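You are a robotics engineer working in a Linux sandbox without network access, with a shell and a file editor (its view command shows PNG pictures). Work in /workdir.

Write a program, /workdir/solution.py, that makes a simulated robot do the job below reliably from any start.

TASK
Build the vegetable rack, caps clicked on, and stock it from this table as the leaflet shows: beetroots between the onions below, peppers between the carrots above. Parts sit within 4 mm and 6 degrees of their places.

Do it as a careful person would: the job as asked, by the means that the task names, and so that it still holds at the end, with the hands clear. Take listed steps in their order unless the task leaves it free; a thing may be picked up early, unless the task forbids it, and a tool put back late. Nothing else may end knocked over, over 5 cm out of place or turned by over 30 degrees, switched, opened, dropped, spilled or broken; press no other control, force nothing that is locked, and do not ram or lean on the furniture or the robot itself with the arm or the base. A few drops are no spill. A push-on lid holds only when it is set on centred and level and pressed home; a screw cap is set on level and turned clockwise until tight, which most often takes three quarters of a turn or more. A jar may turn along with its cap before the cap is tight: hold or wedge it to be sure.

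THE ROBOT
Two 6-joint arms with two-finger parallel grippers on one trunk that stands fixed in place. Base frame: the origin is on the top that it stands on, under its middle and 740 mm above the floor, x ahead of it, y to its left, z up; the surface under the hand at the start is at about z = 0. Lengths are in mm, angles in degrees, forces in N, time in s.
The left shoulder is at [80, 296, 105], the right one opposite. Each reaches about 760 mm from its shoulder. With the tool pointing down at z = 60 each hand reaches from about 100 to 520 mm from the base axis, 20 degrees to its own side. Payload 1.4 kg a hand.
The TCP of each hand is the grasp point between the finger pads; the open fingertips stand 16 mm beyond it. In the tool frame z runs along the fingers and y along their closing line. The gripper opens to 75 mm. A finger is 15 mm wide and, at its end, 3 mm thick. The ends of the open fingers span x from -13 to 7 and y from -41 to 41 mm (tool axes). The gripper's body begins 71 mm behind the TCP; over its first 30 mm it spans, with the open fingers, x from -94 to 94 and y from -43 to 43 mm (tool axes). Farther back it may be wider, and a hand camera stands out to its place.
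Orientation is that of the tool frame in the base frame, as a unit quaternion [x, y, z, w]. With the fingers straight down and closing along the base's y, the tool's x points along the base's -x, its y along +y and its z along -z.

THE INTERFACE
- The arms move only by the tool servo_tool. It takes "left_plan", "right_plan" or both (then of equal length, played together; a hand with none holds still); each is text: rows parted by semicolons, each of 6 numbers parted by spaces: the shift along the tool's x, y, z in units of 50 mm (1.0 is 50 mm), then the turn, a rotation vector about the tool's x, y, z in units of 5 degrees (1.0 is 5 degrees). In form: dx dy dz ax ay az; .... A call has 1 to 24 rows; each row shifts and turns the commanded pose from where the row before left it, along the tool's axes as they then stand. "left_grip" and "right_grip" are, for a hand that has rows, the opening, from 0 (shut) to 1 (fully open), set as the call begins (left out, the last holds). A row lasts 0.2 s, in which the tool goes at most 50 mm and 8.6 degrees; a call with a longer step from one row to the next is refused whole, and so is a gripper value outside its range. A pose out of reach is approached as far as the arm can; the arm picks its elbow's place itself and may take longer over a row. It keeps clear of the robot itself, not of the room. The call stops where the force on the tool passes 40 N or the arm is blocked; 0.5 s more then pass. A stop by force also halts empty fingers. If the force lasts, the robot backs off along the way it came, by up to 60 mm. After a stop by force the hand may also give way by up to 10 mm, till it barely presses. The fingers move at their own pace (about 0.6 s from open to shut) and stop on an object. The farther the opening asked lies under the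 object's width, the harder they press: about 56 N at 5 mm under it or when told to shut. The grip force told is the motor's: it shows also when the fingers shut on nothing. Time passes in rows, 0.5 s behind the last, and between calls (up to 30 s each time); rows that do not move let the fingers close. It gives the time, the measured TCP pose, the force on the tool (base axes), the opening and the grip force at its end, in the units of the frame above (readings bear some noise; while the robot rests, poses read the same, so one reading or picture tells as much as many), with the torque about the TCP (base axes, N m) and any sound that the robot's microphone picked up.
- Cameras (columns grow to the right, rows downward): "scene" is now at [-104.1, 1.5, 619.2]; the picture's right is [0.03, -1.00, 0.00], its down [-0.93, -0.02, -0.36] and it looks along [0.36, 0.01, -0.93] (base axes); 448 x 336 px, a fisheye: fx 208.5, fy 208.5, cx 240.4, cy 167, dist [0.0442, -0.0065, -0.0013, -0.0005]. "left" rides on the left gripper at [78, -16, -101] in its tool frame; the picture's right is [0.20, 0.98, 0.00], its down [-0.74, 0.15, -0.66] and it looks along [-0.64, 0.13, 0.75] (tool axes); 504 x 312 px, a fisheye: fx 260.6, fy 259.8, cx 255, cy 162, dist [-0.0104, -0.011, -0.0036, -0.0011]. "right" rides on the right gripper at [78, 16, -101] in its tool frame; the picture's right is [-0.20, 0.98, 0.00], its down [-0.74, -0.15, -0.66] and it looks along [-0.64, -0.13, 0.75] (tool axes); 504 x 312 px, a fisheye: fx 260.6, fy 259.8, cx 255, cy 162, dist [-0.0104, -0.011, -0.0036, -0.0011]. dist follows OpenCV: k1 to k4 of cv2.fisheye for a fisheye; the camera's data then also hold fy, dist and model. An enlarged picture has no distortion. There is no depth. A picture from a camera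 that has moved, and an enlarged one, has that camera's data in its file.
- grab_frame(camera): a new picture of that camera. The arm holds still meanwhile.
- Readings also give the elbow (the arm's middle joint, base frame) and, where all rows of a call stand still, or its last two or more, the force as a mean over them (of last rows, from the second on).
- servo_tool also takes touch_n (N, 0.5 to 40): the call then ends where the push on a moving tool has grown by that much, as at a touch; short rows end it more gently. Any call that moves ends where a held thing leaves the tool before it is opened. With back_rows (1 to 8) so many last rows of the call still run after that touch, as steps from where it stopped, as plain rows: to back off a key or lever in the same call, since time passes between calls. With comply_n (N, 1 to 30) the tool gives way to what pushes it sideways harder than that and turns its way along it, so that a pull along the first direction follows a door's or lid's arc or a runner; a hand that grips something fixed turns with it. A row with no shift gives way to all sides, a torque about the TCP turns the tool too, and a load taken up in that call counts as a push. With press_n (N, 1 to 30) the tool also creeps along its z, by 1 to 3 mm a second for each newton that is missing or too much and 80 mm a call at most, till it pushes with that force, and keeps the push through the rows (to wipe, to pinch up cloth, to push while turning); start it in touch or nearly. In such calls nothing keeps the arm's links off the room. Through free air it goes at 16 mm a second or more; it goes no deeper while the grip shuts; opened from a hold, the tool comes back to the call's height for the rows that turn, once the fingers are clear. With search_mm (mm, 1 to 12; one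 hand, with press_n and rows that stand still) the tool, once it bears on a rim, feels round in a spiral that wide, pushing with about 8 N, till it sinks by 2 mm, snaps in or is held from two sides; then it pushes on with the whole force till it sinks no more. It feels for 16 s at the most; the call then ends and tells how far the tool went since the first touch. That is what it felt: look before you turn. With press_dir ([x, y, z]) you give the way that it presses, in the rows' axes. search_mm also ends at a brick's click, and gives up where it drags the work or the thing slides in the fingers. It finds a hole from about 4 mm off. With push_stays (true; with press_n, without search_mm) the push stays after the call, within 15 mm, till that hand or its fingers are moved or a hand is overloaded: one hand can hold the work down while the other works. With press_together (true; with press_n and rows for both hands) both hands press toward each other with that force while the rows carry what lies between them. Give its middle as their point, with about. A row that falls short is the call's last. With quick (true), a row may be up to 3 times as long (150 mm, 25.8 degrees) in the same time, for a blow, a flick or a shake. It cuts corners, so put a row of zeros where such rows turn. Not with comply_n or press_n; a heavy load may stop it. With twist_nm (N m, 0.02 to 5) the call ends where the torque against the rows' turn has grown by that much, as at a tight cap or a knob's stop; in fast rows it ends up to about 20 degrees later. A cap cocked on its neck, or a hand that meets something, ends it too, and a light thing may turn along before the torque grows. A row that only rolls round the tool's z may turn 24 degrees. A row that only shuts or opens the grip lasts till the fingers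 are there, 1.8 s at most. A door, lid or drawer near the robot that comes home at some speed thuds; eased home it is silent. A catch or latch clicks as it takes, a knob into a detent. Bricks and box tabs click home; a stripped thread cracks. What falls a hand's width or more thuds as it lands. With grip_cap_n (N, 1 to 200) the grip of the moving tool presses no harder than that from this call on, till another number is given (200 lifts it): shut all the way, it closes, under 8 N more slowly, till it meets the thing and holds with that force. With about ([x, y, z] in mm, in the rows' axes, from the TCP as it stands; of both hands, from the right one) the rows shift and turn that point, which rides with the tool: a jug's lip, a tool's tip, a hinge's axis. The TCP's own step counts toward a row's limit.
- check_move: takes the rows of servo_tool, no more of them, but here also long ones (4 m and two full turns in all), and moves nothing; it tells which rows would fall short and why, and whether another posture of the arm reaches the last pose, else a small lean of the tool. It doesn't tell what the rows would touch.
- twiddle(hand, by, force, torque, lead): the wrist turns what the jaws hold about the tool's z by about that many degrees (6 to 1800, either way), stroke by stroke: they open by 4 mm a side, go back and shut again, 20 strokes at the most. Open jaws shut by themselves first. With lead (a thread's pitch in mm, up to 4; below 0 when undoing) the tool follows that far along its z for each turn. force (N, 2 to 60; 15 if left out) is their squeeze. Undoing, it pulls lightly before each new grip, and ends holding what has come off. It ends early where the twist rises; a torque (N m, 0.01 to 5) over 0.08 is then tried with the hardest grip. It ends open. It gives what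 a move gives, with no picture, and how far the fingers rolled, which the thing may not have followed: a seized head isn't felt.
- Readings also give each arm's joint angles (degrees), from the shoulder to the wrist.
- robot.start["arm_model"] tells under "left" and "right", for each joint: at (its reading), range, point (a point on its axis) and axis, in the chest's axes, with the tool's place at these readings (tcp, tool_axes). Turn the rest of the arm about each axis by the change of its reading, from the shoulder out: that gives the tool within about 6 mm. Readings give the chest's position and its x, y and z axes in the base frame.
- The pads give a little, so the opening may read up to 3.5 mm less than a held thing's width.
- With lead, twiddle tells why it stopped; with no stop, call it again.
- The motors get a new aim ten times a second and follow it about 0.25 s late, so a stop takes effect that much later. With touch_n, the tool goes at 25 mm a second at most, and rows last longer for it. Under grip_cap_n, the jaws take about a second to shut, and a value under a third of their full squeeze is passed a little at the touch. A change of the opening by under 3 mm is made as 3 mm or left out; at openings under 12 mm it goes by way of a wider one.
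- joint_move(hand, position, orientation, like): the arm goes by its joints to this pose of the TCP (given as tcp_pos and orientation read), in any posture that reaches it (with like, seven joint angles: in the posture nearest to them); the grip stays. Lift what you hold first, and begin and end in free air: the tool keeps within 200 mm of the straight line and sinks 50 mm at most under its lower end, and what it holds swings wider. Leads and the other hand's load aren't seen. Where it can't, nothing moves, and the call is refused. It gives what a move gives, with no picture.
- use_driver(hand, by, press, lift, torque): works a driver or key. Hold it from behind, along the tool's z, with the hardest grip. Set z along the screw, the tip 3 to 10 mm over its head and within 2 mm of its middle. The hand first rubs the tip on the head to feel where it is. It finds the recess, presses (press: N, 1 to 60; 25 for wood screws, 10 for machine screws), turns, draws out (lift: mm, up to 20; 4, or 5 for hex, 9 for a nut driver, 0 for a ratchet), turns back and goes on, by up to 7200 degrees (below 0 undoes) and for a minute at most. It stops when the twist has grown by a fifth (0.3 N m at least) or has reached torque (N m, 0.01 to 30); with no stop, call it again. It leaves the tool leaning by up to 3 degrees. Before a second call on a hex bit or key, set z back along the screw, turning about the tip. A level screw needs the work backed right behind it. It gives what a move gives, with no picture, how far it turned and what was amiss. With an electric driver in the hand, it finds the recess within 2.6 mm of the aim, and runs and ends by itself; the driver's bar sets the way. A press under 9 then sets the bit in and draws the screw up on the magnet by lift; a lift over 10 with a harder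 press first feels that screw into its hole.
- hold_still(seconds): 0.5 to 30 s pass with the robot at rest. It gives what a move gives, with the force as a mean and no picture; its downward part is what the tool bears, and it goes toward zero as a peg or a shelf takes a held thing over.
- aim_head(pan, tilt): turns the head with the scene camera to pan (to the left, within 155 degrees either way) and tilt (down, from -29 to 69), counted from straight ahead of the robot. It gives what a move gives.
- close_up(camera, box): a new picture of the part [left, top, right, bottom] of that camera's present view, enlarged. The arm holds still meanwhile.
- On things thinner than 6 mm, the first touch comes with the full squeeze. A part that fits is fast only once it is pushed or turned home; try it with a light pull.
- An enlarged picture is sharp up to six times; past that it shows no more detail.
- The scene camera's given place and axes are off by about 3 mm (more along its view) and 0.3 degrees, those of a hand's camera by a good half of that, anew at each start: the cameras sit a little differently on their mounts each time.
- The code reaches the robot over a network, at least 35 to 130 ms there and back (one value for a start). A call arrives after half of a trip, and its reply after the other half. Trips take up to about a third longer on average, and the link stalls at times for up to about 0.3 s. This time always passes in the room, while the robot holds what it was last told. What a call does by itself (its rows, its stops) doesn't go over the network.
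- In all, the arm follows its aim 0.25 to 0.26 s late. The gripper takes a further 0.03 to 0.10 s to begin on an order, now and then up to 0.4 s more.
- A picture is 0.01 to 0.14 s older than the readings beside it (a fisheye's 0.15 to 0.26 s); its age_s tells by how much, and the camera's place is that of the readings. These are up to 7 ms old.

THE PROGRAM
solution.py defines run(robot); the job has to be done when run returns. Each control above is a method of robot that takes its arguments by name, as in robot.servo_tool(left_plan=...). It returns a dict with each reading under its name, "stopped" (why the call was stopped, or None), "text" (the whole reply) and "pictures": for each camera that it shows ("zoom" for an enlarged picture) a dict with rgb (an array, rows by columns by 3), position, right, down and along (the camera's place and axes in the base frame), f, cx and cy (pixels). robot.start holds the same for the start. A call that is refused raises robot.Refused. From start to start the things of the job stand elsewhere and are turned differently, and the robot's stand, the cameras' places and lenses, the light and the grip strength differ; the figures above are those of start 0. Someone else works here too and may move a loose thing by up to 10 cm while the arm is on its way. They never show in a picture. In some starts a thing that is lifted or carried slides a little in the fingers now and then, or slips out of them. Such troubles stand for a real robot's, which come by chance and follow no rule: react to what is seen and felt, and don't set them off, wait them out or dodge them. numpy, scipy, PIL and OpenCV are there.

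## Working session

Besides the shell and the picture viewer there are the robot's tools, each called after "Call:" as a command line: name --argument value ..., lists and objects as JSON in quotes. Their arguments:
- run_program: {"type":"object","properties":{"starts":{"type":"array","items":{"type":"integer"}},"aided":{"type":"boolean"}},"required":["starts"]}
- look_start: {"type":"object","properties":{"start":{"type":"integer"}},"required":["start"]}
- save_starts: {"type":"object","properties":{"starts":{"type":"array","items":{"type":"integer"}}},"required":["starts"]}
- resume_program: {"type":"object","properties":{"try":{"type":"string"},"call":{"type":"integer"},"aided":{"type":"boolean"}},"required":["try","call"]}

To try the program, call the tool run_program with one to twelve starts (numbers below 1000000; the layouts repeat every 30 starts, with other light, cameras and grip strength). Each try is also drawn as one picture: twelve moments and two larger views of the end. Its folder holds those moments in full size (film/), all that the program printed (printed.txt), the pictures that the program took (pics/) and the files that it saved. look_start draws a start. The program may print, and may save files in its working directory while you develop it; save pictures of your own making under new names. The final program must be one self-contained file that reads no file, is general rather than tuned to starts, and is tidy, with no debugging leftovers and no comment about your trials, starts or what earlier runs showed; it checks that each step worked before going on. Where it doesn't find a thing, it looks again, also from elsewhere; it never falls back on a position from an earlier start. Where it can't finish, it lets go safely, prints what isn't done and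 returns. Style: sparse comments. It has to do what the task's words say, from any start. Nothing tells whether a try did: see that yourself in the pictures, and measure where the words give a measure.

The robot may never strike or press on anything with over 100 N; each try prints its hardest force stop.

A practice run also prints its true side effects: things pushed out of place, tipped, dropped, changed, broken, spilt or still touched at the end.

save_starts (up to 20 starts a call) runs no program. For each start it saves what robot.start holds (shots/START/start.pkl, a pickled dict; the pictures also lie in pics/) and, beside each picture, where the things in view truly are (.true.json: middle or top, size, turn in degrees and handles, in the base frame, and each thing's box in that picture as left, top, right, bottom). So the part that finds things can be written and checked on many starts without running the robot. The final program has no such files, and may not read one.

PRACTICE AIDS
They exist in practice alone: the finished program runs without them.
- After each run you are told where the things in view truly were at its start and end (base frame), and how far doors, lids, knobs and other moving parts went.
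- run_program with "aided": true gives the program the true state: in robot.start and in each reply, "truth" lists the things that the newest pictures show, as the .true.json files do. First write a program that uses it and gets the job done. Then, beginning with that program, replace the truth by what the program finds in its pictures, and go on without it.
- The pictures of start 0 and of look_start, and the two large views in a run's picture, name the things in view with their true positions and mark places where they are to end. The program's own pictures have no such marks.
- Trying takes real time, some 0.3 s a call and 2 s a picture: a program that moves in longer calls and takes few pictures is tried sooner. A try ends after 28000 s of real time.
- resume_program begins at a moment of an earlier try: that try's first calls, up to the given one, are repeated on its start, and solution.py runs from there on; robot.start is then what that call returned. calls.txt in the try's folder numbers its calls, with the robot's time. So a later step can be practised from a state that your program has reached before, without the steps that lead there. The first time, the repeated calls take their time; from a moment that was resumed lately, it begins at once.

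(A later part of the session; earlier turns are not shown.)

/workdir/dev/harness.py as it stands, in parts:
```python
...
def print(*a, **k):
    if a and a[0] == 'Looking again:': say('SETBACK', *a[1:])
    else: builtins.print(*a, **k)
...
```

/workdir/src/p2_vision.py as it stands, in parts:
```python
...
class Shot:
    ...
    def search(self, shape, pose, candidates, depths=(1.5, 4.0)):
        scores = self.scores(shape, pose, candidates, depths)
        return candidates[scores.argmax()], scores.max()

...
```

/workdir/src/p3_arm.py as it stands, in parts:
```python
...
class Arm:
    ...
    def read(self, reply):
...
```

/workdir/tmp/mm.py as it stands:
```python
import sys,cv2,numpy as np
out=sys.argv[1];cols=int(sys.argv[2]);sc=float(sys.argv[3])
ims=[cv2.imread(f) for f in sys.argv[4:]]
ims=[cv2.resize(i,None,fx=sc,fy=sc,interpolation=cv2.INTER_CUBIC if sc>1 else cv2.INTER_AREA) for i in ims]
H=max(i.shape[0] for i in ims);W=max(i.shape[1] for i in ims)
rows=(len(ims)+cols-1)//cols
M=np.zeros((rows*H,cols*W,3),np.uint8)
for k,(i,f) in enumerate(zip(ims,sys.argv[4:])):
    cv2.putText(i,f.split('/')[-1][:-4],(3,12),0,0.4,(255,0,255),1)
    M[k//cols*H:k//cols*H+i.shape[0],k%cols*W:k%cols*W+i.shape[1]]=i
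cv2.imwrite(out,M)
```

```bash
cd /workdir; awk '{n=substr($1,2)+0} n>=857 && n<=1000' runs/023_start34/log.txt | sed 's/array//g' | cut -c1-220 | grep -v -E 'route|fit (green|cap|post|onion|beet|carrot|holder)|^\[[0-9]+ [0-9]+s\]    (green|holder|post|cap|onion|beetroot|carrot|tray|room|yellow)' | head -120
```

```text
[857 1241s]    pepper (252.9 -564.1 42.0 h0.0 t0.0) 0.83
[857 1241s]    pepper (159.2 -737.6 42.0 h0.0 t0.0) 0.82
[857 1241s] SNAP 857
[857 1241s] TAKE right pepper (159.2 -737.6 42.0 h0.0 t0.0) -> (268.3 -376.3 168.1 h-18.2 t0.4) slot cost 0.5 0.5 pitch 60 60 [-77  22  99  30  92   2] [-20 -29 117  62  90  -1]
[861 1254s]    fit pepper cam504 m0.74 (159.3 -736.7 42.0 h-0.0 t0.1) moved [ 0.1  0.8 -0.   0.1 -0.   0. ] sd [1.6 2.5 0.4 0.3 0.3 0. ]
[861 1254s]    recheck pepper (159.3 -736.7 42.0 h-0.0 t0.1) ([156.0, -740.0, 42.0], ([-3.3, -3.3,  0. ]), -7.0, 3)
[862 1257s]    slide z68 err [-1.8  2.  -3.9  0.4  0.2 -0.3] F [ 0.4  2.5 -0.5] open 68.4
[863 1258s]    slide z49 err [-0.8  1.3 -1.1  0.2  0.1 -0.1] F [-0.6  5.2 -0.6] open 68.4
[864 1260s]    settle err [-0.4 -1.4  0.2 -0.5 -0.1 -0.2] F [-0.5  2.2 -1.3]
[866 1263s]    fingers 0 -> 47.1 18.3
[867 1265s]    slide z94 err [ 1.4 -1.  -2.1  0.1  0.1 -0.2] F [ 0.8  0.5 -2.7] open 47.1 part [ 1.4 -1.  -2.1]
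[867 1265s] SNAP 867
[873 1277s]    fit yellow cam448 m0.99 (274.7 -332.6 126.2 h81.8 t0.5) moved [-0.2  0.2  0.1  0.  -0.1 -0. ] sd [0.7 0.5 0.7 0.2 0.3 0.2]
[874 1277s]    fit yellow cam504 m0.93 (274.8 -332.0 125.9 h82.1 t0.4) moved [ 0.1  0.7 -0.3 -0.   0.1  0.3] sd [0.1 0.2 0.2 0.1 0.1 0.1]
[874 1277s]    fit yellow cam504 m0.91 (274.8 -332.0 126.0 h82.1 t0.3) moved [-0.1 -0.   0.   0.1  0.1  0.1] sd [0.2 0.3 0.2 0.2 0.2 0.2]
[874 1277s]    learn right 27 miss [-0.6  0.2 -0.2 -0.1 -0.2 -0.3] tcp moved [-0. -0. -0.] left [-0.5  0.2 -0.2 -0.1 -0.2 -0.3]
[875 1277s]    fit pepper cam504 m0.71 (274.1 -380.4 213.1 h-18.7 t1.7) moved [ 1.5 -0.4 -0.1  0.7  2.4 -0. ] sd [2.2 1.  1.3 1.1 1.9 1. ]
[875 1277s]    fit yellow cam504 m0.92 (274.8 -332.0 125.9 h82.0 t0.4) moved [ 0.1  0.7 -0.3 -0.   0.1  0.3] sd [0.1 0.2 0.2 0.1 0.1 0.1]
[876 1277s]    fit pepper cam448 m0.75 (274.2 -381.3 213.4 h-19.0 t3.2) moved [ 0.5 -0.2  0.   0.3  1.6  0.1] sd [1.4 1.  1.2 1.1 1.7 1. ]
[876 1277s]    gauge (274.2 -381.3 213.4 h-19.0 t3.2) grip moved [ 1.5 -1.3  0.2  0.9  3.9 -0.2] TRUE ([271.0, -382.0, 215.0], ([-3.2, -0.7,  1.6]), 54.0, 3) (([-3.4,  0.6, -0.2]),)
[877 1280s]    slide z184 err [ 1.3 -1.8 -1.4 -0.2  0.2 -0.3] F [ 2.1 -0.5  2.5] open 47.1 part [ 1.2 -1.8 -1.4]
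[879 1282s]    settle err [ 0.8 -0.5 -0.6  0.1  0.  -0.4] F [ 0.7 -0.3 -2.5] part [ 0.8 -0.5 -0.6]
[880 1285s]    slide z174 err [ 0.6 -0.6  0.1 -0.1 -0.5 -0.3] F [ 1.9 -0.2  3.1] open 47.1 part [ 0.6 -0.7  0.2]
[882 1286s]    fingers 57.6 -> 58.2 0.1
[883 1289s]    slide z230 err [ 0.5 -0.2 -2.6  0.   0.1 -0.2] F [ 0.2  1.4 -4.9] open 58.2
[884 1289s]    fit pepper cam504 m0.86 (274.3 -377.6 168.2 h-0.0 t0.0) moved [ 5.7 -0.8  0.   0.  -0.   0. ] sd [2.1 1.3 0.4 0.3 0.3 0. ]
[884 1289s]    recheck pepper (274.3 -377.6 168.2 h-0.0 t0.0) ([271.0, -377.0, 168.0], ([-3.3,  0.6, -0.2]), 54.0, 3)
[884 1289s] PLACED pepper (274.3 -377.6 168.2 h-0.0 t0.0) local [-0.6 -6.4 -0.1] misfit 1.62 TRUE (([-0.7, -5.3,  0. ]), 54.0, 3)
[884 1289s] SNAP 884
[884 1289s] TAKE right pepper (252.9 -564.1 42.0 h0.0 t0.0) -> (280.6 -289.0 168.1 h1.8 t0.5) slot cost 0.5 0.5 pitch 60 59 [-56  -3 128  27  83 -15] [  4 -29 117  62  91   2]
[889 1300s]    fit pepper cam504 m0.73 (252.2 -563.4 42.0 h0.0 t0.0) moved [-0.7  0.8 -0.   0.  -0.   0. ] sd [1.7 1.8 0.4 0.3 0.3 0. ]
[889 1300s]    recheck pepper (252.2 -563.4 42.0 h0.0 t0.0) ([249.0, -566.0, 42.0], ([-3.2, -2.6,  0. ]), 33.0, 3)
[890 1302s]    slide z68 err [-1.5 -2.  -1.3 -0.3  0.5 -0.7] F [-1.   0.2  2.3] open 69.0
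[891 1304s]    slide z49 err [-0.6 -0.7 -1.9  0.2  0.2 -0.5] F [-0.4 -0.7  2.4] open 69.0
[891 1304s]    settle err [-0.6 -0.7 -1.9  0.2  0.2 -0.5] F [-0.4 -0.7  2.4]
[893 1307s]    fingers 0 -> 46.8 20.4
[894 1309s]    slide z90 err [ 0.8 -0.9 -2.6  0.2  0.3 -0.3] F [-0.6 -0.7 -2.3] open 46.8 part [ 0.8 -0.9 -2.6]
[894 1309s] SNAP 894
[900 1322s]    fit yellow cam448 m0.80 (276.0 -332.8 126.1 h81.8 t0.4) moved [ 1.3 -0.2 -0.  -0.1  0.1 -0. ] sd [0.5 0.5 0.5 0.2 0.3 0.1]
[901 1322s]    fit yellow cam504 m0.89 (275.6 -332.7 126.0 h81.9 t0.4) moved [-0.4  0.1 -0.2 -0.   0.1  0.1] sd [0.1 0.1 0.2 0.1 0.1 0.1]
[901 1322s]    fit yellow cam504 m0.88 (275.4 -333.0 126.1 h82.1 t0.3) moved [-0.2 -0.2  0.1  0.1 -0.   0.2] sd [0.3 0.3 0.2 0.2 0.2 0.2]
[901 1322s]    learn right 28 miss [ 0.7  0.9 -0.1 -0.1 -0.1 -0.3] tcp moved [ 0. -0.  0.] left [ 0.7  0.9 -0.1 -0.1 -0.1 -0.3]
[902 1322s]    fit pepper cam504 m0.71 (286.2 -291.1 217.6 h1.5 t0.6) moved [ 0.6  0.2 -1.1 -0.2  2.6 -0. ] sd [2.4 0.5 1.2 0.9 2.1 1. ]
[902 1322s]    fit yellow cam504 m0.88 (275.6 -332.7 126.0 h81.9 t0.4) moved [-0.3  0.1 -0.2 -0.   0.1  0.1] sd [0.1 0.1 0.2 0.1 0.1 0.1]
[903 1322s]    fit pepper cam448 m0.84 (287.5 -291.3 217.7 h1.4 t1.8) moved [ 1.  -0.  -0.1 -0.   1.2  0. ] sd [1.4 0.6 1.  0.9 1.7 1. ]
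[903 1322s]    gauge (287.5 -291.3 217.7 h1.4 t1.8) grip moved [ 1.9 -0.1 -0.9 -0.2  3.7 -0.1] TRUE ([285.0, -292.0, 219.0], ([-2.5, -0.7,  1.3]), 74.0, 2) (([-3.8,  0.7, -0.1]),)
[904 1325s]    slide z181 err [ 2.9 -0.9 -1.6 -0.3  0.1 -0.5] F [ 1.3 -0.4  2. ] open 46.8 part [ 2.9 -1.  -1.6]
[908 1330s]    settle err [-0.3  0.3 -0.8  0.1  0.3 -0.1] F [-0.1 -0.5 -2.2] part [-0.4  0.3 -0.8]
[909 1332s]    slide z171 err [ 0.1 -0.2  1.   0.  -0.5 -0.2] F [2.3 0.6 2. ] open 46.8 part [ 0.2 -0.3  1.1]
[911 1334s]    fingers 57.3 -> 57.0 0.1
[912 1337s]    slide z228 err [-1.6 -0.1 -4.1 -0.1  0.1 -0.2] F [-0.6 -1.3 -2.1] open 57.0
[913 1337s]    fit pepper cam504 m0.80 (283.5 -288.6 168.1 h-0.0 t0.0) moved [ 1.3  0.8 -0.   0.  -0.  -0. ] sd [2.2 1.1 0.4 0.3 0.3 0. ]
[913 1337s]    recheck pepper (283.5 -288.6 168.1 h-0.0 t0.0) ([281.0, -289.0, 168.0], ([-2.5, -0.4, -0.1]), 75.0, 2)
[913 1337s] PLACED pepper (283.5 -288.6 168.1 h-0.0 t0.0) local [ 0.7 -1.4  0.1] misfit 0.39 TRUE (([-0.2, -2.9,  0. ]), 75.0, 2)
[913 1337s] SNAP 913
[913 1337s] SNAP 913
[913 1337s] RECOVER
[917 1343s]    fit yellow cam448 m0.85 (276.3 -332.8 126.0 h81.8 t0.4) moved [ 0.3 -0.1 -0.1  0.1  0.   0. ] sd [0.6 0.5 0.6 0.2 0.3 0.1]
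[920 1343s]    fit pepper cam448 m0.75 (284.8 -288.7 168.0 h0.0 t0.1) moved [ 1.  -0.1  0.   0.   0.1  0. ] sd [0.9 0.8 0.4 0.3 0.3 0. ]
[921 1343s]    fit pepper cam448 m0.72 (273.8 -377.5 168.1 h0.0 t0.3) moved [-2.3  0.3 -0.  -0.   0.1 -0. ] sd [0.9 0.9 0.4 0.3 0.3 0. ]
[925 1343s]    pepper (284.8 -288.7 168.0 h0.0 t0.1) 0.83 placed [ 0.8 -2.4  0.1] misfit 0.64 TRUE (([-0.2, -2.9,  0. ]), 75.0, 2)
[925 1343s]    pepper (273.8 -377.5 168.1 h0.0 t0.3) 0.82 placed [-0.6 -4.2 -0.1] misfit 1.05 TRUE (([-0.7, -5.3,  0. ]), 54.0, 3)
[925 1343s] SNAP 925
[925 1343s] MEND pepper [-0.6 -4.2 -0.1] misfit 1.05 0 TRUE (([-0.7, -5.3,  0. ]), 54.0, 3)
[925 1343s] TAKE right pepper (273.8 -377.5 168.1 h0.0 t0.3) -> (269.7 -376.2 168.1 h-18.2 t0.4) slot cost 0.5 0.5 pitch 60 60 [-19 -27 116  62  91   1] [-19 -29 117  62  90  -1]
[928 1354s]    fit pepper cam504 m0.84 (275.0 -377.4 168.1 h0.0 t0.3) moved [ 1.2  0.  -0.   0.1 -0.  -0. ] sd [1.7 1.3 0.4 0.3 0.3 0. ]
[928 1354s]    recheck pepper (275.0 -377.4 168.1 h0.0 t0.3) ([271.0, -377.0, 168.0], ([-4. ,  0.4, -0.1]), 54.0, 3)
[929 1356s]    slide z195 err [ 1.3 -1.  -3.  -0.1  0.8 -0.3] F [-0.8 -0.3  3. ] open 69.0
[930 1358s]    slide z175 err [ 0.3 -1.2 -2.2  0.   0.7 -0.4] F [0.2 1.  2.4] open 69.0
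[930 1358s]    settle err [ 0.3 -1.2 -2.2  0.   0.7 -0.4] F [0.2 1.  2.4]
[932 1361s]    fingers 0 -> 46.8 19.1
[933 1363s]    slide z216 err [ 1.3 -1.4 -2.6  0.   0.4 -0.3] F [-1.1  0.3 -1.8] open 46.8 part [ 1.2 -1.4 -2.6]
[933 1363s] SNAP 933
[935 1364s]    fit yellow cam448 m0.98 (276.2 -332.7 126.1 h81.8 t0.4) moved [-0.1  0.2  0.1  0.  -0.1 -0. ] sd [0.7 0.5 0.7 0.3 0.3 0.2]
[936 1364s]    fit yellow cam504 m0.92 (276.1 -332.9 126.3 h81.8 t0.4) moved [-0.1 -0.2  0.2 -0.   0.   0. ] sd [0.1 0.1 0.1 0.1 0.1 0.1]
[936 1364s]    fit yellow cam504 m0.91 (276.0 -333.0 126.3 h81.9 t0.3) moved [-0.1 -0.1  0.   0.1  0.1  0.1] sd [0.2 0.3 0.2 0.2 0.2 0.2]
[936 1364s]    learn right 29 miss [ 0.   0.9 -0.3 -0.1 -0.1 -0.1] tcp moved [ 0.   0.  -0.1] left [ 0.   0.8 -0.3 -0.1 -0.1 -0.1]
[937 1364s]    fit pepper cam504 m0.71 (269.7 -378.4 214.7 h-18.6 t2.4) moved [-1.2  0.4 -1.6  0.8  3.4  0. ] sd [2.2 1.  1.3 1.1 2.1 1. ]
[937 1364s]    fit yellow cam504 m0.92 (276.1 -332.8 126.3 h81.8 t0.4) moved [-0.  -0.2  0.2 -0.  -0.   0. ] sd [0.1 0.1 0.1 0.1 0.1 0.1]
[938 1364s]    fit pepper cam448 m0.65 (269.8 -378.3 214.6 h-18.6 t4.0) moved [ 0.1 -0.   0.   0.2  1.6  0. ] sd [1.5 1.  1.2 1.1 1.8 1. ]
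[938 1364s]    gauge (269.8 -378.3 214.6 h-18.6 t4.0) grip moved [-1.1  0.5 -1.8  1.1  4.9  0. ] TRUE ([267.0, -379.0, 216.0], ([-2.8, -0.7,  1.4]), 56.0, 2) (([-4. ,  0.6, -0.1]),)
[939 1368s]    slide z182 err [-1.2 -1.2 -1.9 -0.3 -0.  -0.2] F [2.3 0.8 2.1] open 46.8 part [-1.2 -1.2 -1.9]
[941 1370s]    settle err [-0.2 -0.7  0.5 -0.5 -0.1 -0.2] F [-0.1 -1.  -3.6] part [-0.1 -0.7  0.5]
[942 1372s]    slide z172 err [ 0.8 -2.   0.2 -0.5 -0.3 -0.3] F [ 1.8 -0.4  3.3] open 46.8 part [ 0.8 -2.1  0.2]
[944 1374s]    fingers 57.3 -> 57.9 0.0
[945 1377s]    slide z228 err [-0.9 -2.1  0.7 -0.4 -0.2 -0.4] F [ 0.8  2.1 -1.9] open 57.9
[946 1377s]    fit pepper cam504 m0.83 (274.0 -380.1 168.1 h-0.0 t0.0) moved [ 3.6 -1.9  0.   0.  -0.   0. ] sd [2.  1.3 0.4 0.3 0.3 0. ]
[946 1377s]    recheck pepper (274.0 -380.1 168.1 h-0.0 t0.0) ([272.0, -380.0, 168.0], ([-2. ,  0.1, -0.1]), 56.0, 2)
[946 1377s] PLACED pepper (274.0 -380.1 168.1 h-0.0 t0.0) local [-3.4 -4.9 -0.1] misfit 1.49 TRUE (([-3.5, -6.7,  0. ]), 56.0, 2)
[946 1377s] SNAP 946
[946 1377s] SNAP 946
[946 1377s] RECOVER
[951 1384s]    fit yellow cam448 m0.83 (276.4 -332.8 126.0 h81.8 t0.4) moved [ 0.3 -0.2 -0.1 -0.   0.   0. ] sd [0.6 0.5 0.6 0.2 0.3 0.1]
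[954 1384s]    fit pepper cam448 m0.82 (285.0 -288.8 168.0 h0.0 t0.2) moved [ 0.1 -0.2  0.  -0.   0.1 -0. ] sd [0.9 0.8 0.4 0.3 0.3 0. ]
[955 1384s]    fit pepper cam448 m0.74 (273.8 -380.0 168.1 h-0.0 t0.1) moved [-0.5  0.3 -0.   0.   0.1 -0. ] sd [0.9 0.9 0.4 0.3 0.3 0. ]
[959 1384s]    pepper (285.0 -288.8 168.0 h0.0 t0.2) 0.83 placed [ 0.7 -2.5  0.1] misfit 0.65 TRUE (([-0. , -3.9,  0. ]), 75.0, 2)
[959 1384s]    pepper (273.8 -380.0 168.1 h-0.0 t0.1) 0.82 placed [-3.2 -4.4 -0.1] misfit 1.36 TRUE (([-3.5, -6.7,  0. ]), 56.0, 2)
[959 1384s] SNAP 959
[959 1384s] MEND pepper [-3.2 -4.4 -0.1] misfit 1.36 1 TRUE (([-3.5, -6.7,  0. ]), 56.0, 2)
[959 1384s] TAKE right pepper (273.8 -380.0 168.1 h-0.0 t0.1) -> (269.9 -376.2 168.1 h-18.2 t0.4) slot cost 0.5 0.5 pitch 60 60 [-20 -27 116  62  91   0] [-19 -29 117  62  90  -1]
[962 1395s]    fit pepper cam504 m0.87 (275.7 -380.7 168.1 h-0.0 t0.1) moved [ 1.9 -0.7 -0.   0.1 -0.  -0. ] sd [1.7 1.3 0.4 0.3 0.3 0. ]
[962 1395s]    recheck pepper (275.7 -380.7 168.1 h-0.0 t0.1) ([272.0, -380.0, 168.0], ([-3.7,  0.7, -0.1]), 56.0, 2)
[963 1398s]    slide z194 err [ 1.1 -0.6 -4.9 -0.   0.3 -0.3] F [0.7 0.5 1.6] open 68.7
[964 1400s]    slide z175 err [ 0.6 -1.4 -2.8 -0.1  0.4 -0.3] F [0.2 0.  2.8] open 68.7
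[965 1401s]    settle err [ 0.4 -1.1 -1.9 -0.1  0.1  0.1] F [ 1.5  2.1 -1.5]
[967 1404s]    fingers 0 -> 46.5 19.5
[968 1406s]    slide z219 err [ 1.9 -1.2 -2.9  0.1  0.1 -0.3] F [-1.4  0.5 -4.1] open 46.5 part [ 1.9 -1.2 -2.9]
[968 1406s] SNAP 968
[970 1407s]    fit yellow cam448 m0.98 (276.2 -332.7 126.1 h81.8 t0.4) moved [-0.2  0.1  0.1  0.  -0.  -0. ] sd [0.7 0.5 0.8 0.2 0.3 0.2]
[971 1407s]    fit yellow cam504 m0.91 (276.0 -332.3 126.2 h81.9 t0.4) moved [-0.2  0.4  0.2 -0.   0.   0.2] sd [0.1 0.1 0.1 0.1 0.1 0.1]
[971 1407s]    fit yellow cam504 m0.91 (275.9 -332.4 126.3 h82.1 t0.4) moved [-0.1 -0.2  0.   0.2  0.   0.2] sd [0.2 0.3 0.2 0.2 0.2 0.2]
[971 1407s]    learn right 30 miss [ 0.3  0.7 -0.3 -0.1 -0.  -0.3] tcp moved [ 0. -0. -0.] left [ 0.3  0.7 -0.3 -0.1 -0.  -0.3]
[972 1407s]    fit pepper cam504 m0.70 (272.3 -379.6 212.5 h-19.3 t3.1) moved [-1.3  0.4 -1.7  1.1  3.9 -0. ] sd [2.2 1.  1.3 1.1 1.9 1. ]
[972 1407s]    fit yellow cam504 m0.92 (276.1 -332.3 126.3 h81.9 t0.4) moved [-0.2  0.4  0.2 -0.   0.   0.2] sd [0.1 0.1 0.1 0.1 0.1 0.1]
[973 1407s]    fit pepper cam448 m0.62 (272.3 -380.1 212.4 h-19.4 t4.3) moved [-0.1 -0.   0.1  0.2  1.1  0. ] sd [1.5 1.  1.2 1.1 1.7 1. ]
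[973 1407s]    gauge (272.3 -380.1 212.4 h-19.4 t4.3) grip moved [-1.4 -0.  -1.8  1.3  5.  -0.2] TRUE ([269.0, -381.0, 214.0], ([-3.3, -0.9,  1.6]), 57.0, 2) (([-4. ,  0.6, -0.1]),)
[974 1410s]    slide z185 err [ 1.  -0.9 -1.  -0.1 -0.1 -0.3] F [0.7 1.3 2. ] open 46.5 part [ 1.  -0.9 -1. ]
[976 1413s]    settle err [ 0.7 -0.1 -0.9 -0.1  0.   0.1] F [-0.1 -0.1 -3.7] part [ 0.7 -0.1 -0.9]
[977 1415s]    slide z175 err [ 0.4 -1.   0.8  0.  -0.  -0.2] F [1.4 1.  2.2] open 46.5 part [ 0.4 -1.   0.8]
[979 1416s]    fingers 57.0 -> 56.7 0.0
```

```bash
cd /workdir; cat > tmp/acc.py <<'EOF'
import re,glob,sys,numpy as np,collections
np.set_printoptions(precision=2,suppress=True)
D=collections.defaultdict(list);P=collections.defaultdict(list)
num=lambda s:np.array([float(x) for x in re.findall(r'-?\d+\.?\d*',s)])
for pat in sys.argv[1:]:
  for f in sorted(glob.glob('runs/%s/log.txt'%pat)):
    seen=set()
    for l in open(f):
        m=re.search(r'^\[(\d+) .*?\]    (onion|beetroot|carrot|pepper) \((.*?)\) [\d.]+ placed (\[.*?\]) misfit [\d.]+ TRUE \(array\((\[.*?\])\)',l)
        if m:
            k=(m[2],m[4],m[5])
            if k in seen: continue
            seen.add(k); D[m[2]].append(np.r_[num(m[4]),num(m[5])])
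        m=re.search(r'PLACED (onion|beetroot|carrot|pepper) \((.*?)\) local (\[.*?\]) misfit [\d.]+ TRUE \(array\((\[.*?\])\)',l)
        if m: P[m[1]].append(np.r_[num(m[3]),num(m[4])])
for name,T in (('survey',D),('hand',P)):
  for k,v in T.items():
    v=np.array(v); e=v[:,:3]-v[:,3:]; e=e[np.abs(e).max(1)<15]
    t=v[np.abs(v[:,3:]).max(1)<9][:,3:]
    print(name,k,len(e),'meas err mean',e.mean(0),'sd',e.std(0),'| true mean',t.mean(0),'sd',t.std(0))
EOF
python3 tmp/acc.py '023*' '022*'
```

```text
survey onion 135 meas err mean [ 0.1  -0.15  0.  ] sd [0.91 1.07 0.  ] | true mean [ 0.11 -0.03  0.  ] sd [1.26 1.38 0.  ]
survey beetroot 52 meas err mean [0.15 0.26 0.  ] sd [0.59 0.53 0.  ] | true mean [-0.   -0.08  0.  ] sd [0.8  1.75 0.  ]
survey carrot 89 meas err mean [ 0.42 -0.33  0.02] sd [0.47 0.69 0.63] | true mean [-0.17 -1.66 -0.47] sd [0.37 1.64 1.22]
survey pepper 41 meas err mean [0.57 0.02 0.  ] sd [0.56 1.27 0.08] | true mean [ 0.21 -2.19  0.  ] sd [1.71 2.04 0.  ]
hand onion 35 meas err mean [-0.12 -0.45  0.  ] sd [1.22 1.46 0.  ] | true mean [0.21 0.01 0.  ] sd [1.32 1.54 0.  ]
hand beetroot 18 meas err mean [-0.03 -0.06  0.  ] sd [0.61 0.97 0.  ] | true mean [ 0.04 -0.39  0.  ] sd [0.9  1.83 0.  ]
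hand carrot 17 meas err mean [ 0.31 -0.42  1.68] sd [0.43 0.93 1.27] | true mean [-0.2  -0.67 -0.26] sd [0.4  0.97 1.35]
hand pepper 28 meas err mean [ 0.03  0.6  -0.01] sd [1.43 1.77 0.08] | true mean [ 0.19 -2.35  0.  ] sd [1.99 2.15 0.  ]
```

```bash
cd /workdir; R=runs/023_start34; python3 tmp/mm.py tmp/m.png 3 0.8 $R/f972_pepper.jpg $R/f973_pepper.jpg $R/f962_pepper.jpg $R/f954_pepper.jpg $R/f955_pepper.jpg $R/f946_pepper.jpg
```

```text
(no output)
```

View /workdir/tmp/m.png

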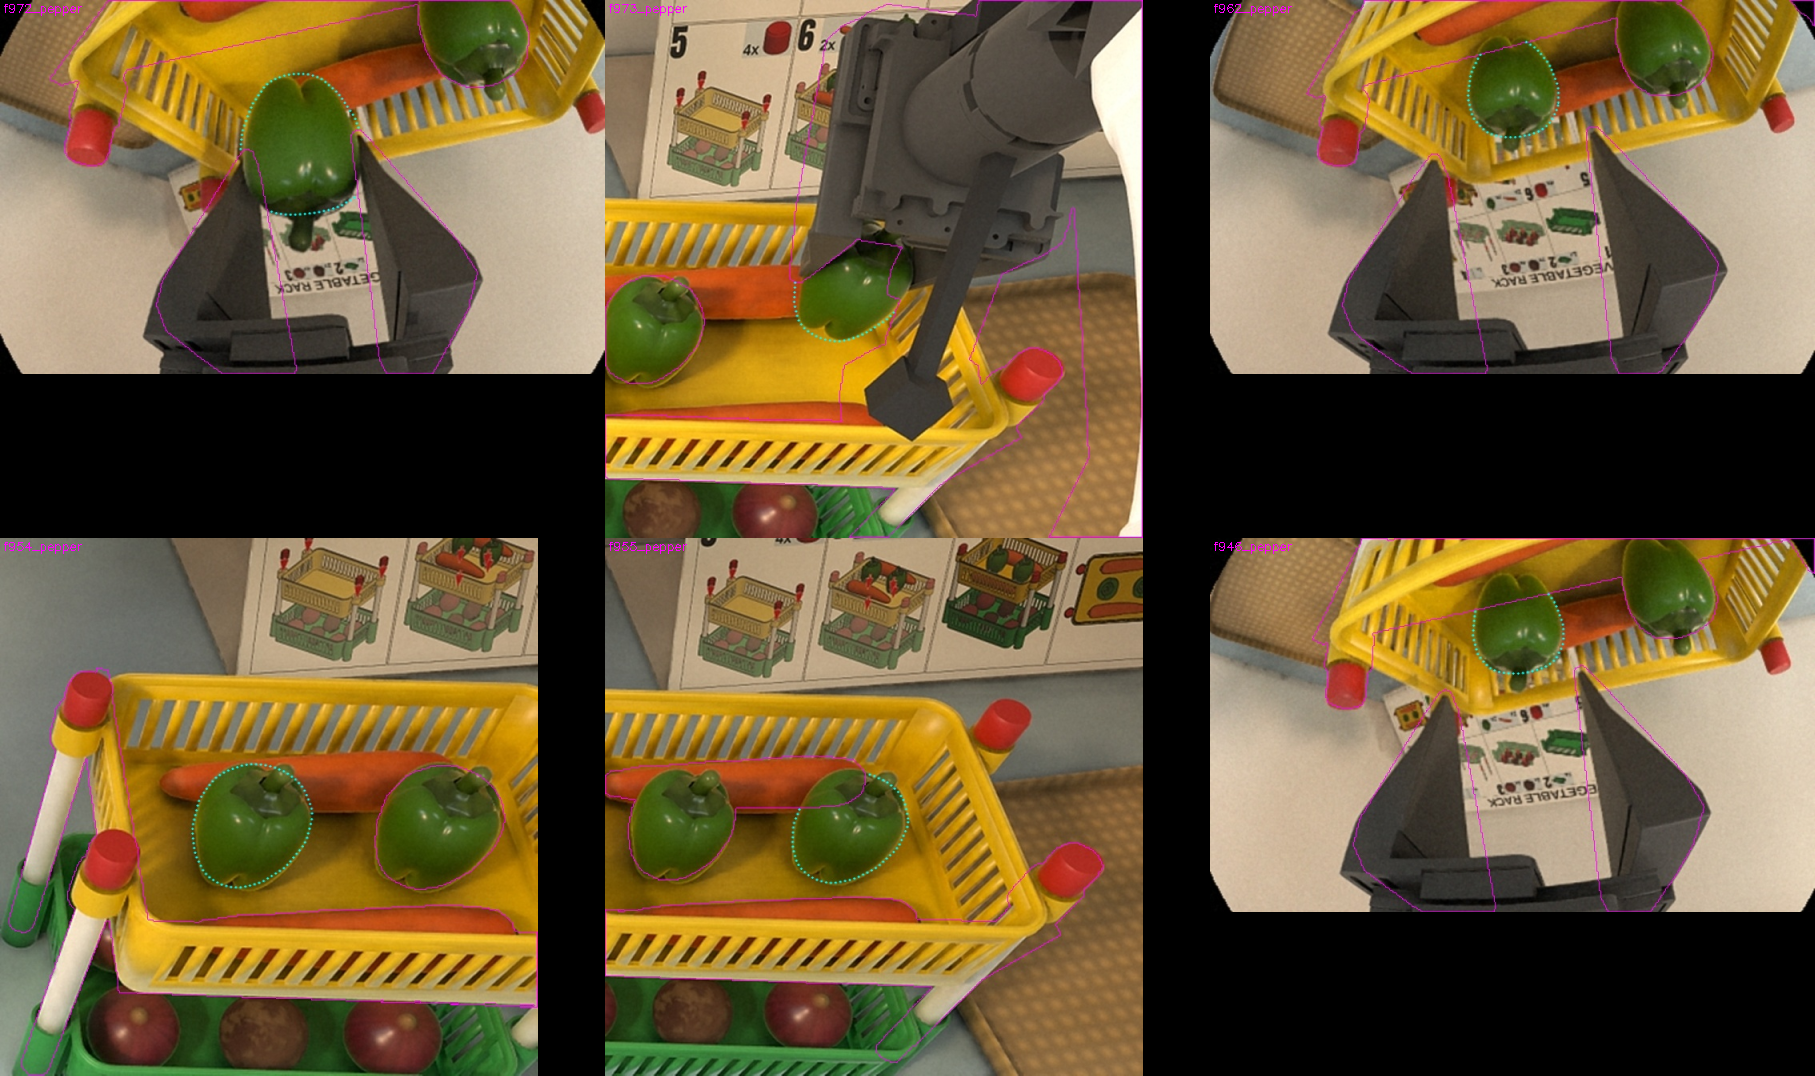

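```bash
cd /workdir; awk '{n=substr($1,2)+0} (n>=157 && n<=180) || (n>=221 && n<=246)' runs/023_start34/log.txt | sed 's/array//g' | cut -c1-200 | grep -v -E 'route|fit (green|yellow|cap|post|onion|carrot|holder)|^\[[0-9]+ [0-9]+s\]    (green|holder|post|cap|onion|pepper|carrot|tray|room|yellow)' | head -120
```

```text
[158 254s]    fit beetroot cam504 m0.90 (352.4 -560.7 27.0 h0.0 t0.0) moved [-0.1 -0.5  0.   0.   0.   0. ] sd [1.8 2.  0.4 0.3 0.3 0. ]
[158 254s]    recheck beetroot (352.4 -560.7 27.0 h0.0 t0.0) ([349.0, -559.0, 27.0], ([-3.4,  1.7, -0. ]), 153.0, 0)
[159 256s]    slide z54 err [ 1.6  1.2 -1.3  0.2  0.4  0.2] F [0.9 0.6 1.8] open 63.3
[160 258s]    slide z32 err [ 2.4  0.8 -0.7  0.1  0.3  0.1] F [0.4 1.  1.3] open 63.3
[162 260s]    settle err [-0.5  0.7 -2.3  0.2  0.4 -0. ] F [ 3.9 -3.2  0. ]
[164 263s]    fingers 0 -> 44.1 19.3
[165 265s]    slide z74 err [ 1.2  0.2  2.4 -0.4 -0.2  0.2] F [ 1.  -2.  -1.2] open 44.1 part [1.2 0.2 2.4]
[165 265s] SNAP 165
[169 270s]    learn right 11 miss [-0.2 -0.3 -0.6  0.  -0.1 -0.1] tcp moved [ 0.  -0.  -0.1] left [-0.2 -0.3 -0.4  0.  -0.1 -0.1]
[170 270s]    fit beetroot cam504 m0.91 (312.4 -338.6 74.8 h-7.9 t1.3) moved [-0.9 -0.2  0.7 -0.2 -1.2  0. ] sd [2.3 0.7 1.5 1.  2.4 1. ]
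[171 270s]    fit beetroot cam448 m0.50 (310.3 -338.7 75.2 h-8.0 t1.2) moved [-2.1  0.2  0.6 -0.   0.1  0. ] sd [1.6 0.8 1.4 1.  2.3 1. ]
[171 270s]    gauge (310.3 -338.7 75.2 h-8.0 t1.2) grip moved [-3.  -0.3  1.1 -0.2 -1.1 -0.1] TRUE ([308.0, -339.0, 75.0], ([-2.3, -0.3, -0.2]), -167.0, 0) (([-4.1,  0.8,  0.1]),)
[172 274s]    slide z37 err [ 1.6 -1.1 -1.6  0.1  0.4  0. ] F [-0.2 -0.1  2. ] open 44.1 part [ 1.6 -1.1 -1.6]
[174 276s]    settle err [ 0.9  0.  -0.9  0.1  0.1  0.1] F [ 0.8  0.  -2.6] part [ 0.9  0.  -0.9]
[175 278s]    slide z27 err [ 1.6 -0.8  0.4  0.1 -0.1 -0.1] F [0.6 0.5 5.1] open 44.1 part [ 1.6 -0.8  0.4]
[177 280s]    fingers 54.6 -> 54.9 0.1
[178 283s]    slide z89 err [ 0.2  0.3  0.  -0.1 -0.5 -0.1] F [ 0.3 -0.6 -2.9] open 54.9
[179 283s]    fit beetroot cam504 m0.96 (313.5 -338.1 26.9 h0.0 t0.0) moved [ 2.2  0.3  0.  -0.   0.   0. ] sd [1.8 1.3 0.4 0.3 0.3 0. ]
[179 283s]    recheck beetroot (313.5 -338.1 26.9 h0.0 t0.0) ([310.0, -338.0, 27.0], ([-3.5,  0.1,  0.1]), -166.0, 0)
[179 283s] PLACED beetroot (313.5 -338.1 26.9 h0.0 t0.0) local [ 0.1 -3.8  0. ] misfit 0.96 TRUE (([-0.7, -4.5,  0. ]), -166.0, 0)
[179 283s] SNAP 179
[179 283s] TAKE right beetroot (157.2 -655.9 27.0 h0.0 t0.0) -> (242.4 -328.0 26.9 h-8.1 t0.0) slot cost 0.0 0.0 pitch 90 90 [-68  23  98  59  91 -88] [ -8  -6 132  55  90   0]
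[221 331s]    beetroot (313.6 -337.6 26.9 h-0.0 t0.0) 0.86 placed [ 0.5 -3.8  0. ] misfit 0.96 TRUE (([-0.7, -4.5,  0. ]), -166.0, 0)
[221 331s]    beetroot (242.7 -329.0 26.9 h0.0 t0.0) 0.82 placed [-0.9 -0.4  0. ] misfit 0.24 TRUE (([-0.6, -0.8,  0. ]), -76.0, 0)
[221 331s] SNAP 221
[221 331s] MEND beetroot [ 0.5 -3.8  0. ] misfit 0.96 0 TRUE (([-0.7, -4.5,  0. ]), -166.0, 0)
[221 331s] TAKE right beetroot (313.6 -337.6 26.9 h-0.0 t0.0) -> (309.8 -337.7 26.9 h-8.1 t0.0) slot cost 1.0 1.1 pitch 70 70 [ -8  -9 135  35  91   2] [ -8 -10 136  35  90   0]
[224 342s]    fit beetroot cam504 m0.94 (313.1 -338.7 26.9 h-0.0 t0.0) moved [-0.5 -1.   0.   0.   0.   0. ] sd [1.8 1.3 0.4 0.3 0.3 0. ]
[224 342s]    recheck beetroot (313.1 -338.7 26.9 h-0.0 t0.0) ([310.0, -338.0, 27.0], ([-3.1,  0.7,  0.1]), -166.0, 0)
[225 345s]    slide z54 err [ 1.7 -0.9 -1.8 -0.2  0.3 -0.2] F [-0.8  1.1  1.1] open 63.6
[226 347s]    slide z32 err [ 1.4 -0.4 -2.9 -0.2  0.5 -0.1] F [0.6 0.1 2.5] open 63.6
[227 348s]    settle err [ 0.7 -0.5 -3.   0.2  0.5 -0.1] F [ 2.8 -0.1  0.2]
[229 351s]    fingers 0 -> 44.1 18.6
[230 354s]    slide z76 err [ 0.5  0.1 -1.1  0.  -0.1  0. ] F [-0.4  1.3 -3.4] open 44.1 part [ 0.5  0.1 -1.1]
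[230 354s] SNAP 230
[233 355s]    learn right 13 miss [ 0.2  0.2 -0.5 -0.1 -0.1 -0. ] tcp moved [ 0.1 -0.  -0. ] left [ 0.2  0.2 -0.4 -0.1 -0.1 -0. ]
[234 355s]    fit beetroot cam504 m0.91 (312.9 -339.7 71.3 h-9.0 t1.1) moved [-0.5 -0.1  0.5 -0.2 -1.   0.1] sd [2.3 0.7 1.5 1.  2.3 1. ]
[235 355s]    fit beetroot cam448 m0.50 (311.3 -339.4 71.5 h-9.0 t1.0) moved [-1.8  0.3  0.4  0.   0.1 -0. ] sd [1.6 0.8 1.4 1.  2.3 1. ]
[235 355s]    gauge (311.3 -339.4 71.5 h-9.0 t1.0) grip moved [-2.1  0.2  0.6 -0.2 -0.9  0. ] TRUE ([310.0, -340.0, 71.0], ([-1.3, -0.6, -0.5]), -166.0, 0) (([-4.1,  0.8,  0.1]),)
[236 358s]    slide z39 err [ 0.1  0.7 -2.2  0.1  0.6 -0.1] F [ 0.4 -0.3  1.2] open 44.1 part [ 0.1  0.7 -2.2]
[240 363s]    settle err [-0.6  0.2 -1.8  0.1  0.6 -0.1] F [-0.3  0.6  0.7] part [-0.7  0.2 -1.8]
[241 364s]    slide z29 err [ 1.5 -0.9  1.2  0.   0.2  0.1] F [2.7 0.8 3.9] open 44.1 part [ 1.5 -0.9  1.2]
[243 366s]    fingers 54.6 -> 55.2 0.1
[244 369s]    slide z91 err [-2.5  0.3 -0.7 -0.  -0.1 -0.1] F [-0.3  1.  -1.4] open 55.2
[245 369s]    fit beetroot cam504 m0.98 (313.3 -339.0 26.9 h-0.0 t0.0) moved [ 2.1 -0.5  0.  -0.   0.  -0. ] sd [1.8 1.3 0.4 0.3 0.3 0. ]
[245 369s]    recheck beetroot (313.3 -339.0 26.9 h-0.0 t0.0) ([310.0, -338.0, 27.0], ([-3.3,  1. ,  0.1]), -166.0, 0)
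[245 369s] PLACED beetroot (313.3 -339.0 26.9 h-0.0 t0.0) local [-0.8 -3.7  0. ] misfit 0.96 TRUE (([-0.7, -4.5,  0. ]), -166.0, 0)
[245 369s] SNAP 245
[245 369s] SNAP 245
[245 369s] RECOVER
```

```bash
cd /workdir; cat > tmp/acc2.py <<'EOF'
import re,glob,sys,numpy as np,collections
np.set_printoptions(precision=2,suppress=True,linewidth=200)
D=collections.defaultdict(list)
num=lambda s:np.array([float(x) for x in re.findall(r'-?\d+\.?\d*',s)])
for pat in sys.argv[1:]:
  for f in sorted(glob.glob('runs/%s/log.txt'%pat)):
    L=open(f).read().split('\n'); kind=None; slot=True
    for i,l in enumerate(L):
        m=re.search(r'TAKE \w+ (\w+) .* (slot|SPOT)',l)
        if m: kind=m[1]; slot=m[2]=='slot'
        m=re.search(r'gauge \((.*?)\) grip moved (\[.*?\]) TRUE \((\[.*?\]), array\((\[.*?\])\).*\(array\((\[.*?\])\),\)',l)
        if m and kind in('onion','beetroot','pepper','carrot') and slot:
            fits=[re.search(r'fit (\w+) cam(\d+) m([\d.]+) \(.*?\) moved (\[.*?\])',x) for x in L[i-3:i]]
            fits=[x for x in fits if x and x[1]==kind]
            if len(fits)!=2: continue
            mh,mv=float(fits[0][3]),float(fits[1][3])
            a=num(fits[0][4])[:3]*(mh>0.6); b=num(fits[1][4])[:3]*(mv>0.45)
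            e=num(m[4])-num(m[5])
            # following slides
            S=[x for x in L[i+1:i+4]]
            try: fin=num(re.search(r'part (\[.*?\])',S[2])[1]); st=num(re.search(r'part (\[.*?\])',S[1])[1])
            except Exception: continue
            pl=next((re.search(r'TRUE \(array\((\[.*?\])\)',x) for x in L[i:i+14] if 'PLACED' in x),None)
            D[kind].append(np.r_[e+a+b,e+b,e,mh,mv,st,fin,num(pl[1]) if pl else [np.nan]*3])
for k,v in D.items():
    v=np.array(v); v=v[np.abs(v[:,6:9]).max(1)<12]
    print(k,len(v))
    for n,s in (('prior',0),('hand',3),('head',6),('settle',11),('final',14)):
        print('  ',n,'mean',v[:,s:s+3].mean(0),'rms',np.sqrt((v[:,s:s+3]**2).mean(0)))
    g=v[:,10]>0.7
    print('   good head',g.sum(),np.sqrt((v[g,3:9]**2).mean(0)),'poor',np.sqrt((v[~g,3:9]**2).mean(0)))
EOF
python3 tmp/acc2.py '023*' '022*' '021*'
```

```text
onion 43
   prior mean [0.33 0.44 0.81] rms [1.19 1.43 1.68]
   hand mean [0.08 0.18 0.69] rms [1.03 1.02 1.4 ]
   head mean [0.07 0.13 0.67] rms [0.88 0.98 1.17]
   settle mean [-0.23 -0.08 -0.03] rms [0.53 0.45 0.76]
   final mean [ 0.02 -0.16  0.62] rms [0.75 0.65 1.14]
   good head 12 [1.07 1.27 1.46 0.85 1.18 0.96] poor [1.02 0.9  1.38 0.89 0.89 1.25]
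beetroot 23
   prior mean [ 0.16 -0.15  0.21] rms [0.93 0.88 1.33]
   hand mean [ 0.31 -0.21 -0.11] rms [1.09 0.84 1.09]
   head mean [ 0.51 -0.28 -0.1 ] rms [1.25 0.89 0.93]
   settle mean [0.02 0.09 0.08] rms [0.45 0.41 0.94]
   final mean [-0.07 -0.33  1.13] rms [0.89 0.66 1.34]
   good head 2 [0.92 0.54 1.54 0.79 0.58 1.21] poor [1.11 0.86 1.03 1.29 0.91 0.9 ]
carrot 27
   prior mean [ 0.96 -0.51 -0.03] rms [1.96 2.   1.21]
   hand mean [ 1.18 -0.57  0.46] rms [2.58 2.2  1.75]
   head mean [0.93 0.02 0.86] rms [2.39 1.36 2.21]
   settle mean [-0.16  0.14 -0.72] rms [0.48 0.44 0.94]
   final mean [ 0.31 -0.04  1.63] rms [1.01 0.93 2.18]
   good head 19 [1.87 1.73 1.44 1.46 0.97 1.99] poor [3.77 3.03 2.31 3.78 1.99 2.66]
pepper 42
   prior mean [1.47 0.25 0.56] rms [2.15 2.45 1.14]
   hand mean [1.57 0.07 1.36] rms [2.07 2.11 1.82]
   head mean [ 1.29 -0.07  1.57] rms [1.63 1.54 1.9 ]
   settle mean [ 0.12  0.11 -0.34] rms [0.52 0.51 1.18]
   final mean [0.02 0.3  0.76] rms [0.59 0.9  1.34]
   good head 24 [1.61 1.75 2.01 1.53 1.28 2.08] poor [2.55 2.5  1.55 1.76 1.83 1.65]
```

```bash
cd /workdir; for f in runs/023_* runs/022_* runs/021_*; do echo == $f; grep -E 'NUDGE |  carrot .*placed|NUDGED' $f/log.txt | sed 's/array//g; s/ ([-0-9. ht]*) [0-9.]* placed//' | cut -c1-110 | awk '/NUDGED True/{print prev; c=2; next} /NUDGE /{prev=$0} c>0 && /carrot/{print; c--}' ; done; awk '{n=substr($1,2)+0} (n>=764 && n<=800)' runs/023_start32/log.txt | grep -E 'slide|settle|NUDGE' | cut -c1-150
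```

```text
== runs/023_start30
[1010 1509s] NUDGE [ -0.2 -18.8   1.3]
[1035 1548s]    carrot [-0.  -6.2  1.7] misfit 1.61 TRUE (([ 0. , -5.9,  1.7]), 87.0, 9)
[1035 1548s]    carrot [ 0.1 -0.6 -0.2] misfit 0.17 TRUE (([ 0. , -0. ,  0.6]), 87.0, 9)
[1035 1548s] NUDGE [-0.  -6.2  1.7]
[1059 1587s]    carrot [ 0.2 -2.6  0.6] misfit 0.68 TRUE (([ 0. , -1.9,  0.5]), 86.0, 9)
[1059 1587s]    carrot [-0.  -0.3 -0.6] misfit 0.16 TRUE (([0. , 1. , 0.6]), 87.0, 9)
== runs/023_start32
[764 1156s] NUDGE [  0.  -39.9  -0.7]
[789 1199s]    carrot [ 0.4 -1.4 -0.2] misfit 0.37 TRUE (([ 0. , -2. , -1.7]), 94.0, 9)
[789 1199s]    carrot [ 0.1 -9.9 -2.4] misfit 2.54 TRUE (([ 0. , -9.8, -2.9]), 92.0, 9)
[789 1199s] NUDGE [ 0.1 -9.9 -2.4]
[811 1236s]    carrot [ 0.4 -1.7 -0.7] misfit 0.47 TRUE (([ 0. , -2. , -0.7]), 94.0, 9)
[811 1236s]    carrot [ 0.2 -4.4 -2. ] misfit 1.21 TRUE (([ 0. , -3.9, -1.6]), 93.0, 9)
[811 1236s] NUDGE [ 0.2 -4.4 -2. ]
[835 1274s]    carrot [ 0.5 -1.7 -1. ] misfit 0.52 TRUE (([ 0. , -1. , -1.7]), 94.0, 9)
[835 1274s]    carrot [ 0.2 -3.6 -1.8] misfit 1.02 TRUE (([ 0. , -2.8, -2.5]), 93.0, 9)
== runs/023_start34
[795 1133s] NUDGE [ -0.1 -38.7  -0.8]
[817 1175s]    carrot [ 0.4 -3.1  0.3] misfit 0.80 TRUE (([-1. , -1.6, -0.8]), 82.0, 9)
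[817 1175s]    carrot [ 0.3 -7.9 -0.9] misfit 2.00 TRUE (([ 0. , -7.7, -0.9]), 81.0, 9)
[817 1175s] NUDGE [ 0.3 -7.9 -0.9]
[837 1208s]    carrot [ 0.4 -3.1 -0. ] misfit 0.79 TRUE (([-1. , -1.6, -0.8]), 82.0, 9)
[837 1208s]    carrot [ 0.2 -5.6 -0.9] misfit 1.41 TRUE (([ 0. , -4.7, -1.3]), 81.0, 9)
[837 1208s] NUDGE [ 0.2 -5.6 -0.9]
[857 1241s]    carrot [ 0.3 -3.  -0. ] misfit 0.77 TRUE (([-1. , -1.6, -0.8]), 82.0, 9)
[857 1241s]    carrot [ 0.1 -2.1 -0.3] misfit 0.53 TRUE (([ 0. , -1.6, -0.7]), 81.0, 9)
== runs/023_start39
[754 1147s] NUDGE [ -0.2 -18.1  -0.5]
[779 1187s]    carrot [ 0.1 -5.2 -0.6] misfit 1.31 TRUE (([ 0. , -5.6, -0.6]), 97.0, 9)
[779 1187s]    carrot [ 0.3 -0.8 -0.8] misfit 0.30 TRUE (([ 0. , -0.2, -1.1]), 98.0, 9)
[779 1187s] NUDGE [ 0.1 -5.2 -0.6]
[805 1224s]    carrot [ 0.2 -2.8 -0.5] misfit 0.70 TRUE (([ 0. , -2.6, -0.2]), 96.0, 9)
[805 1224s]    carrot [ 0.2 -0.7 -0.9] misfit 0.28 TRUE (([ 0. , -0.4, -0.1]), 98.0, 9)
== runs/023_start45
== runs/023_start48
== runs/023_start51
[827 1185s] NUDGE [ -0.  -37.8   2.5]
[854 1230s]    carrot [ 0.2 -5.5 -1.7] misfit 1.43 TRUE (([-1. , -4.9, -1.4]), 91.0, 10)
[854 1230s]    carrot [ 0.4 -2.2  2.2] misfit 0.78 TRUE (([ 0. , -1.1,  3.2]), 93.0, 10)
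[854 1230s] NUDGE [ 0.2 -5.5 -1.7]
[877 1264s]    carrot [ 0.6 -3.  -0.8] misfit 0.79 TRUE (([-1. , -3. , -0.4]), 91.0, 10)
[877 1264s]    carrot [ 0.4 -0.8  4.1] misfit 1.05 TRUE (([ 0. , -2.1,  3.2]), 93.0, 10)
== runs/023_start55
== runs/022_start0
== runs/022_start2
== runs/022_start4
== runs/022_start5
== runs/021_start0
== runs/021_start18
== runs/021_start2
== runs/021_start23
== runs/021_start25
== runs/021_start4
[499 760s] NUDGE [ -0.  -38.6  -1.7]
[522 801s]    carrot [ 0.  -3.   0.6] misfit 0.76 TRUE (([-1.5, -2.5,  0.3]), 80.0, 10)
[522 801s]    carrot [ 0.1 -9.5 -1. ] misfit 2.38 TRUE (([ -1.5, -10.7,  -0.5]), 81.0, 10)
[522 801s] NUDGE [ 0.1 -9.5 -1. ]
[546 840s]    carrot [-0.  -3.2  0.7] misfit 0.81 TRUE (([-1.5, -2.3,  1.3]), 80.0, 10)
[546 840s]    carrot [ 0.5 -4.4  0.5] misfit 1.12 TRUE (([-1.5, -4.5,  0.7]), 81.0, 10)
[546 840s] NUDGE [ 0.5 -4.4  0.5]
[571 878s]    carrot [-0.  -3.1  0.5] misfit 0.78 TRUE (([-1.5, -2.5,  0.3]), 80.0, 10)
[571 878s]    carrot [ 0.3 -2.3 -0.4] misfit 0.58 TRUE (([-1.5, -2.5,  0.4]), 80.0, 10)
== runs/021_start5
[540 841s] NUDGE [  0.1 -20.   -1.8]
[564 876s]    carrot [-0.3 -2.1 -0.9] misfit 0.58 TRUE (([-1.5, -4.6, -0.5]), 95.0, 10)
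[564 876s]    carrot [-0.2 -4.  -1.3] misfit 1.06 TRUE (([-1.5, -3.3, -0.5]), 95.0, 10)
== runs/021_start9
[764 1156s] NUDGE [  0.  -39.9  -0.7]
[771 1175s]    settle err [-0.2  0.4 -0.8  0.1  0.1 -0. ] F [ 0.8 -1.4  0.4]
[773 1185s]    slide z153 err [ 5.6 -1.2  4.7 -0.3 -2.   0.1] F [ 2.2 -0.1  3.5] open 68.4
[775 1187s]    settle err [ 5.5 -2.   4.1 -0.6 -1.7  0.2] F [2.  0.5 5.1]
[776 1190s]    slide z157 err [-1.6 -1.3 -2.4 -0.2  0.7 -0.2] F [-1.2 -0.6 -1.9] open 68.4
[777 1193s] NUDGED True [0.1 0.2 0.1] ([210.0, -348.0, 144.0], array([ 6.4,  1.2, -0.2]), 92.0, 9)
[789 1199s] NUDGE [ 0.1 -9.9 -2.4]
[794 1218s]    settle err [-0.1  0.5 -0.5  0.1  0.1 -0.1] F [ 1.1 -0.1  2.2]
[795 1222s]    slide z153 err [ 3.3 -0.6  1.7 -0.1 -1.3 -0.1] F [ 1.8 -0.2  1.7] open 68.4
[797 1224s]    settle err [ 1.7 -1.1  1.4 -0.4 -0.7  0. ] F [ 1.1  0.2 -0.4]
[798 1226s]    slide z157 err [-1.2 -0.5 -2.4  0.2  0.6 -0.2] F [-0.6  0.7 -2.3] open 68.4
[799 1229s] NUDGED True [ 0.2 -0.   0. ] ([204.0, -348.0, 144.0], array([ 2.2,  1.8, -0.1]), 93.0, 9)
```

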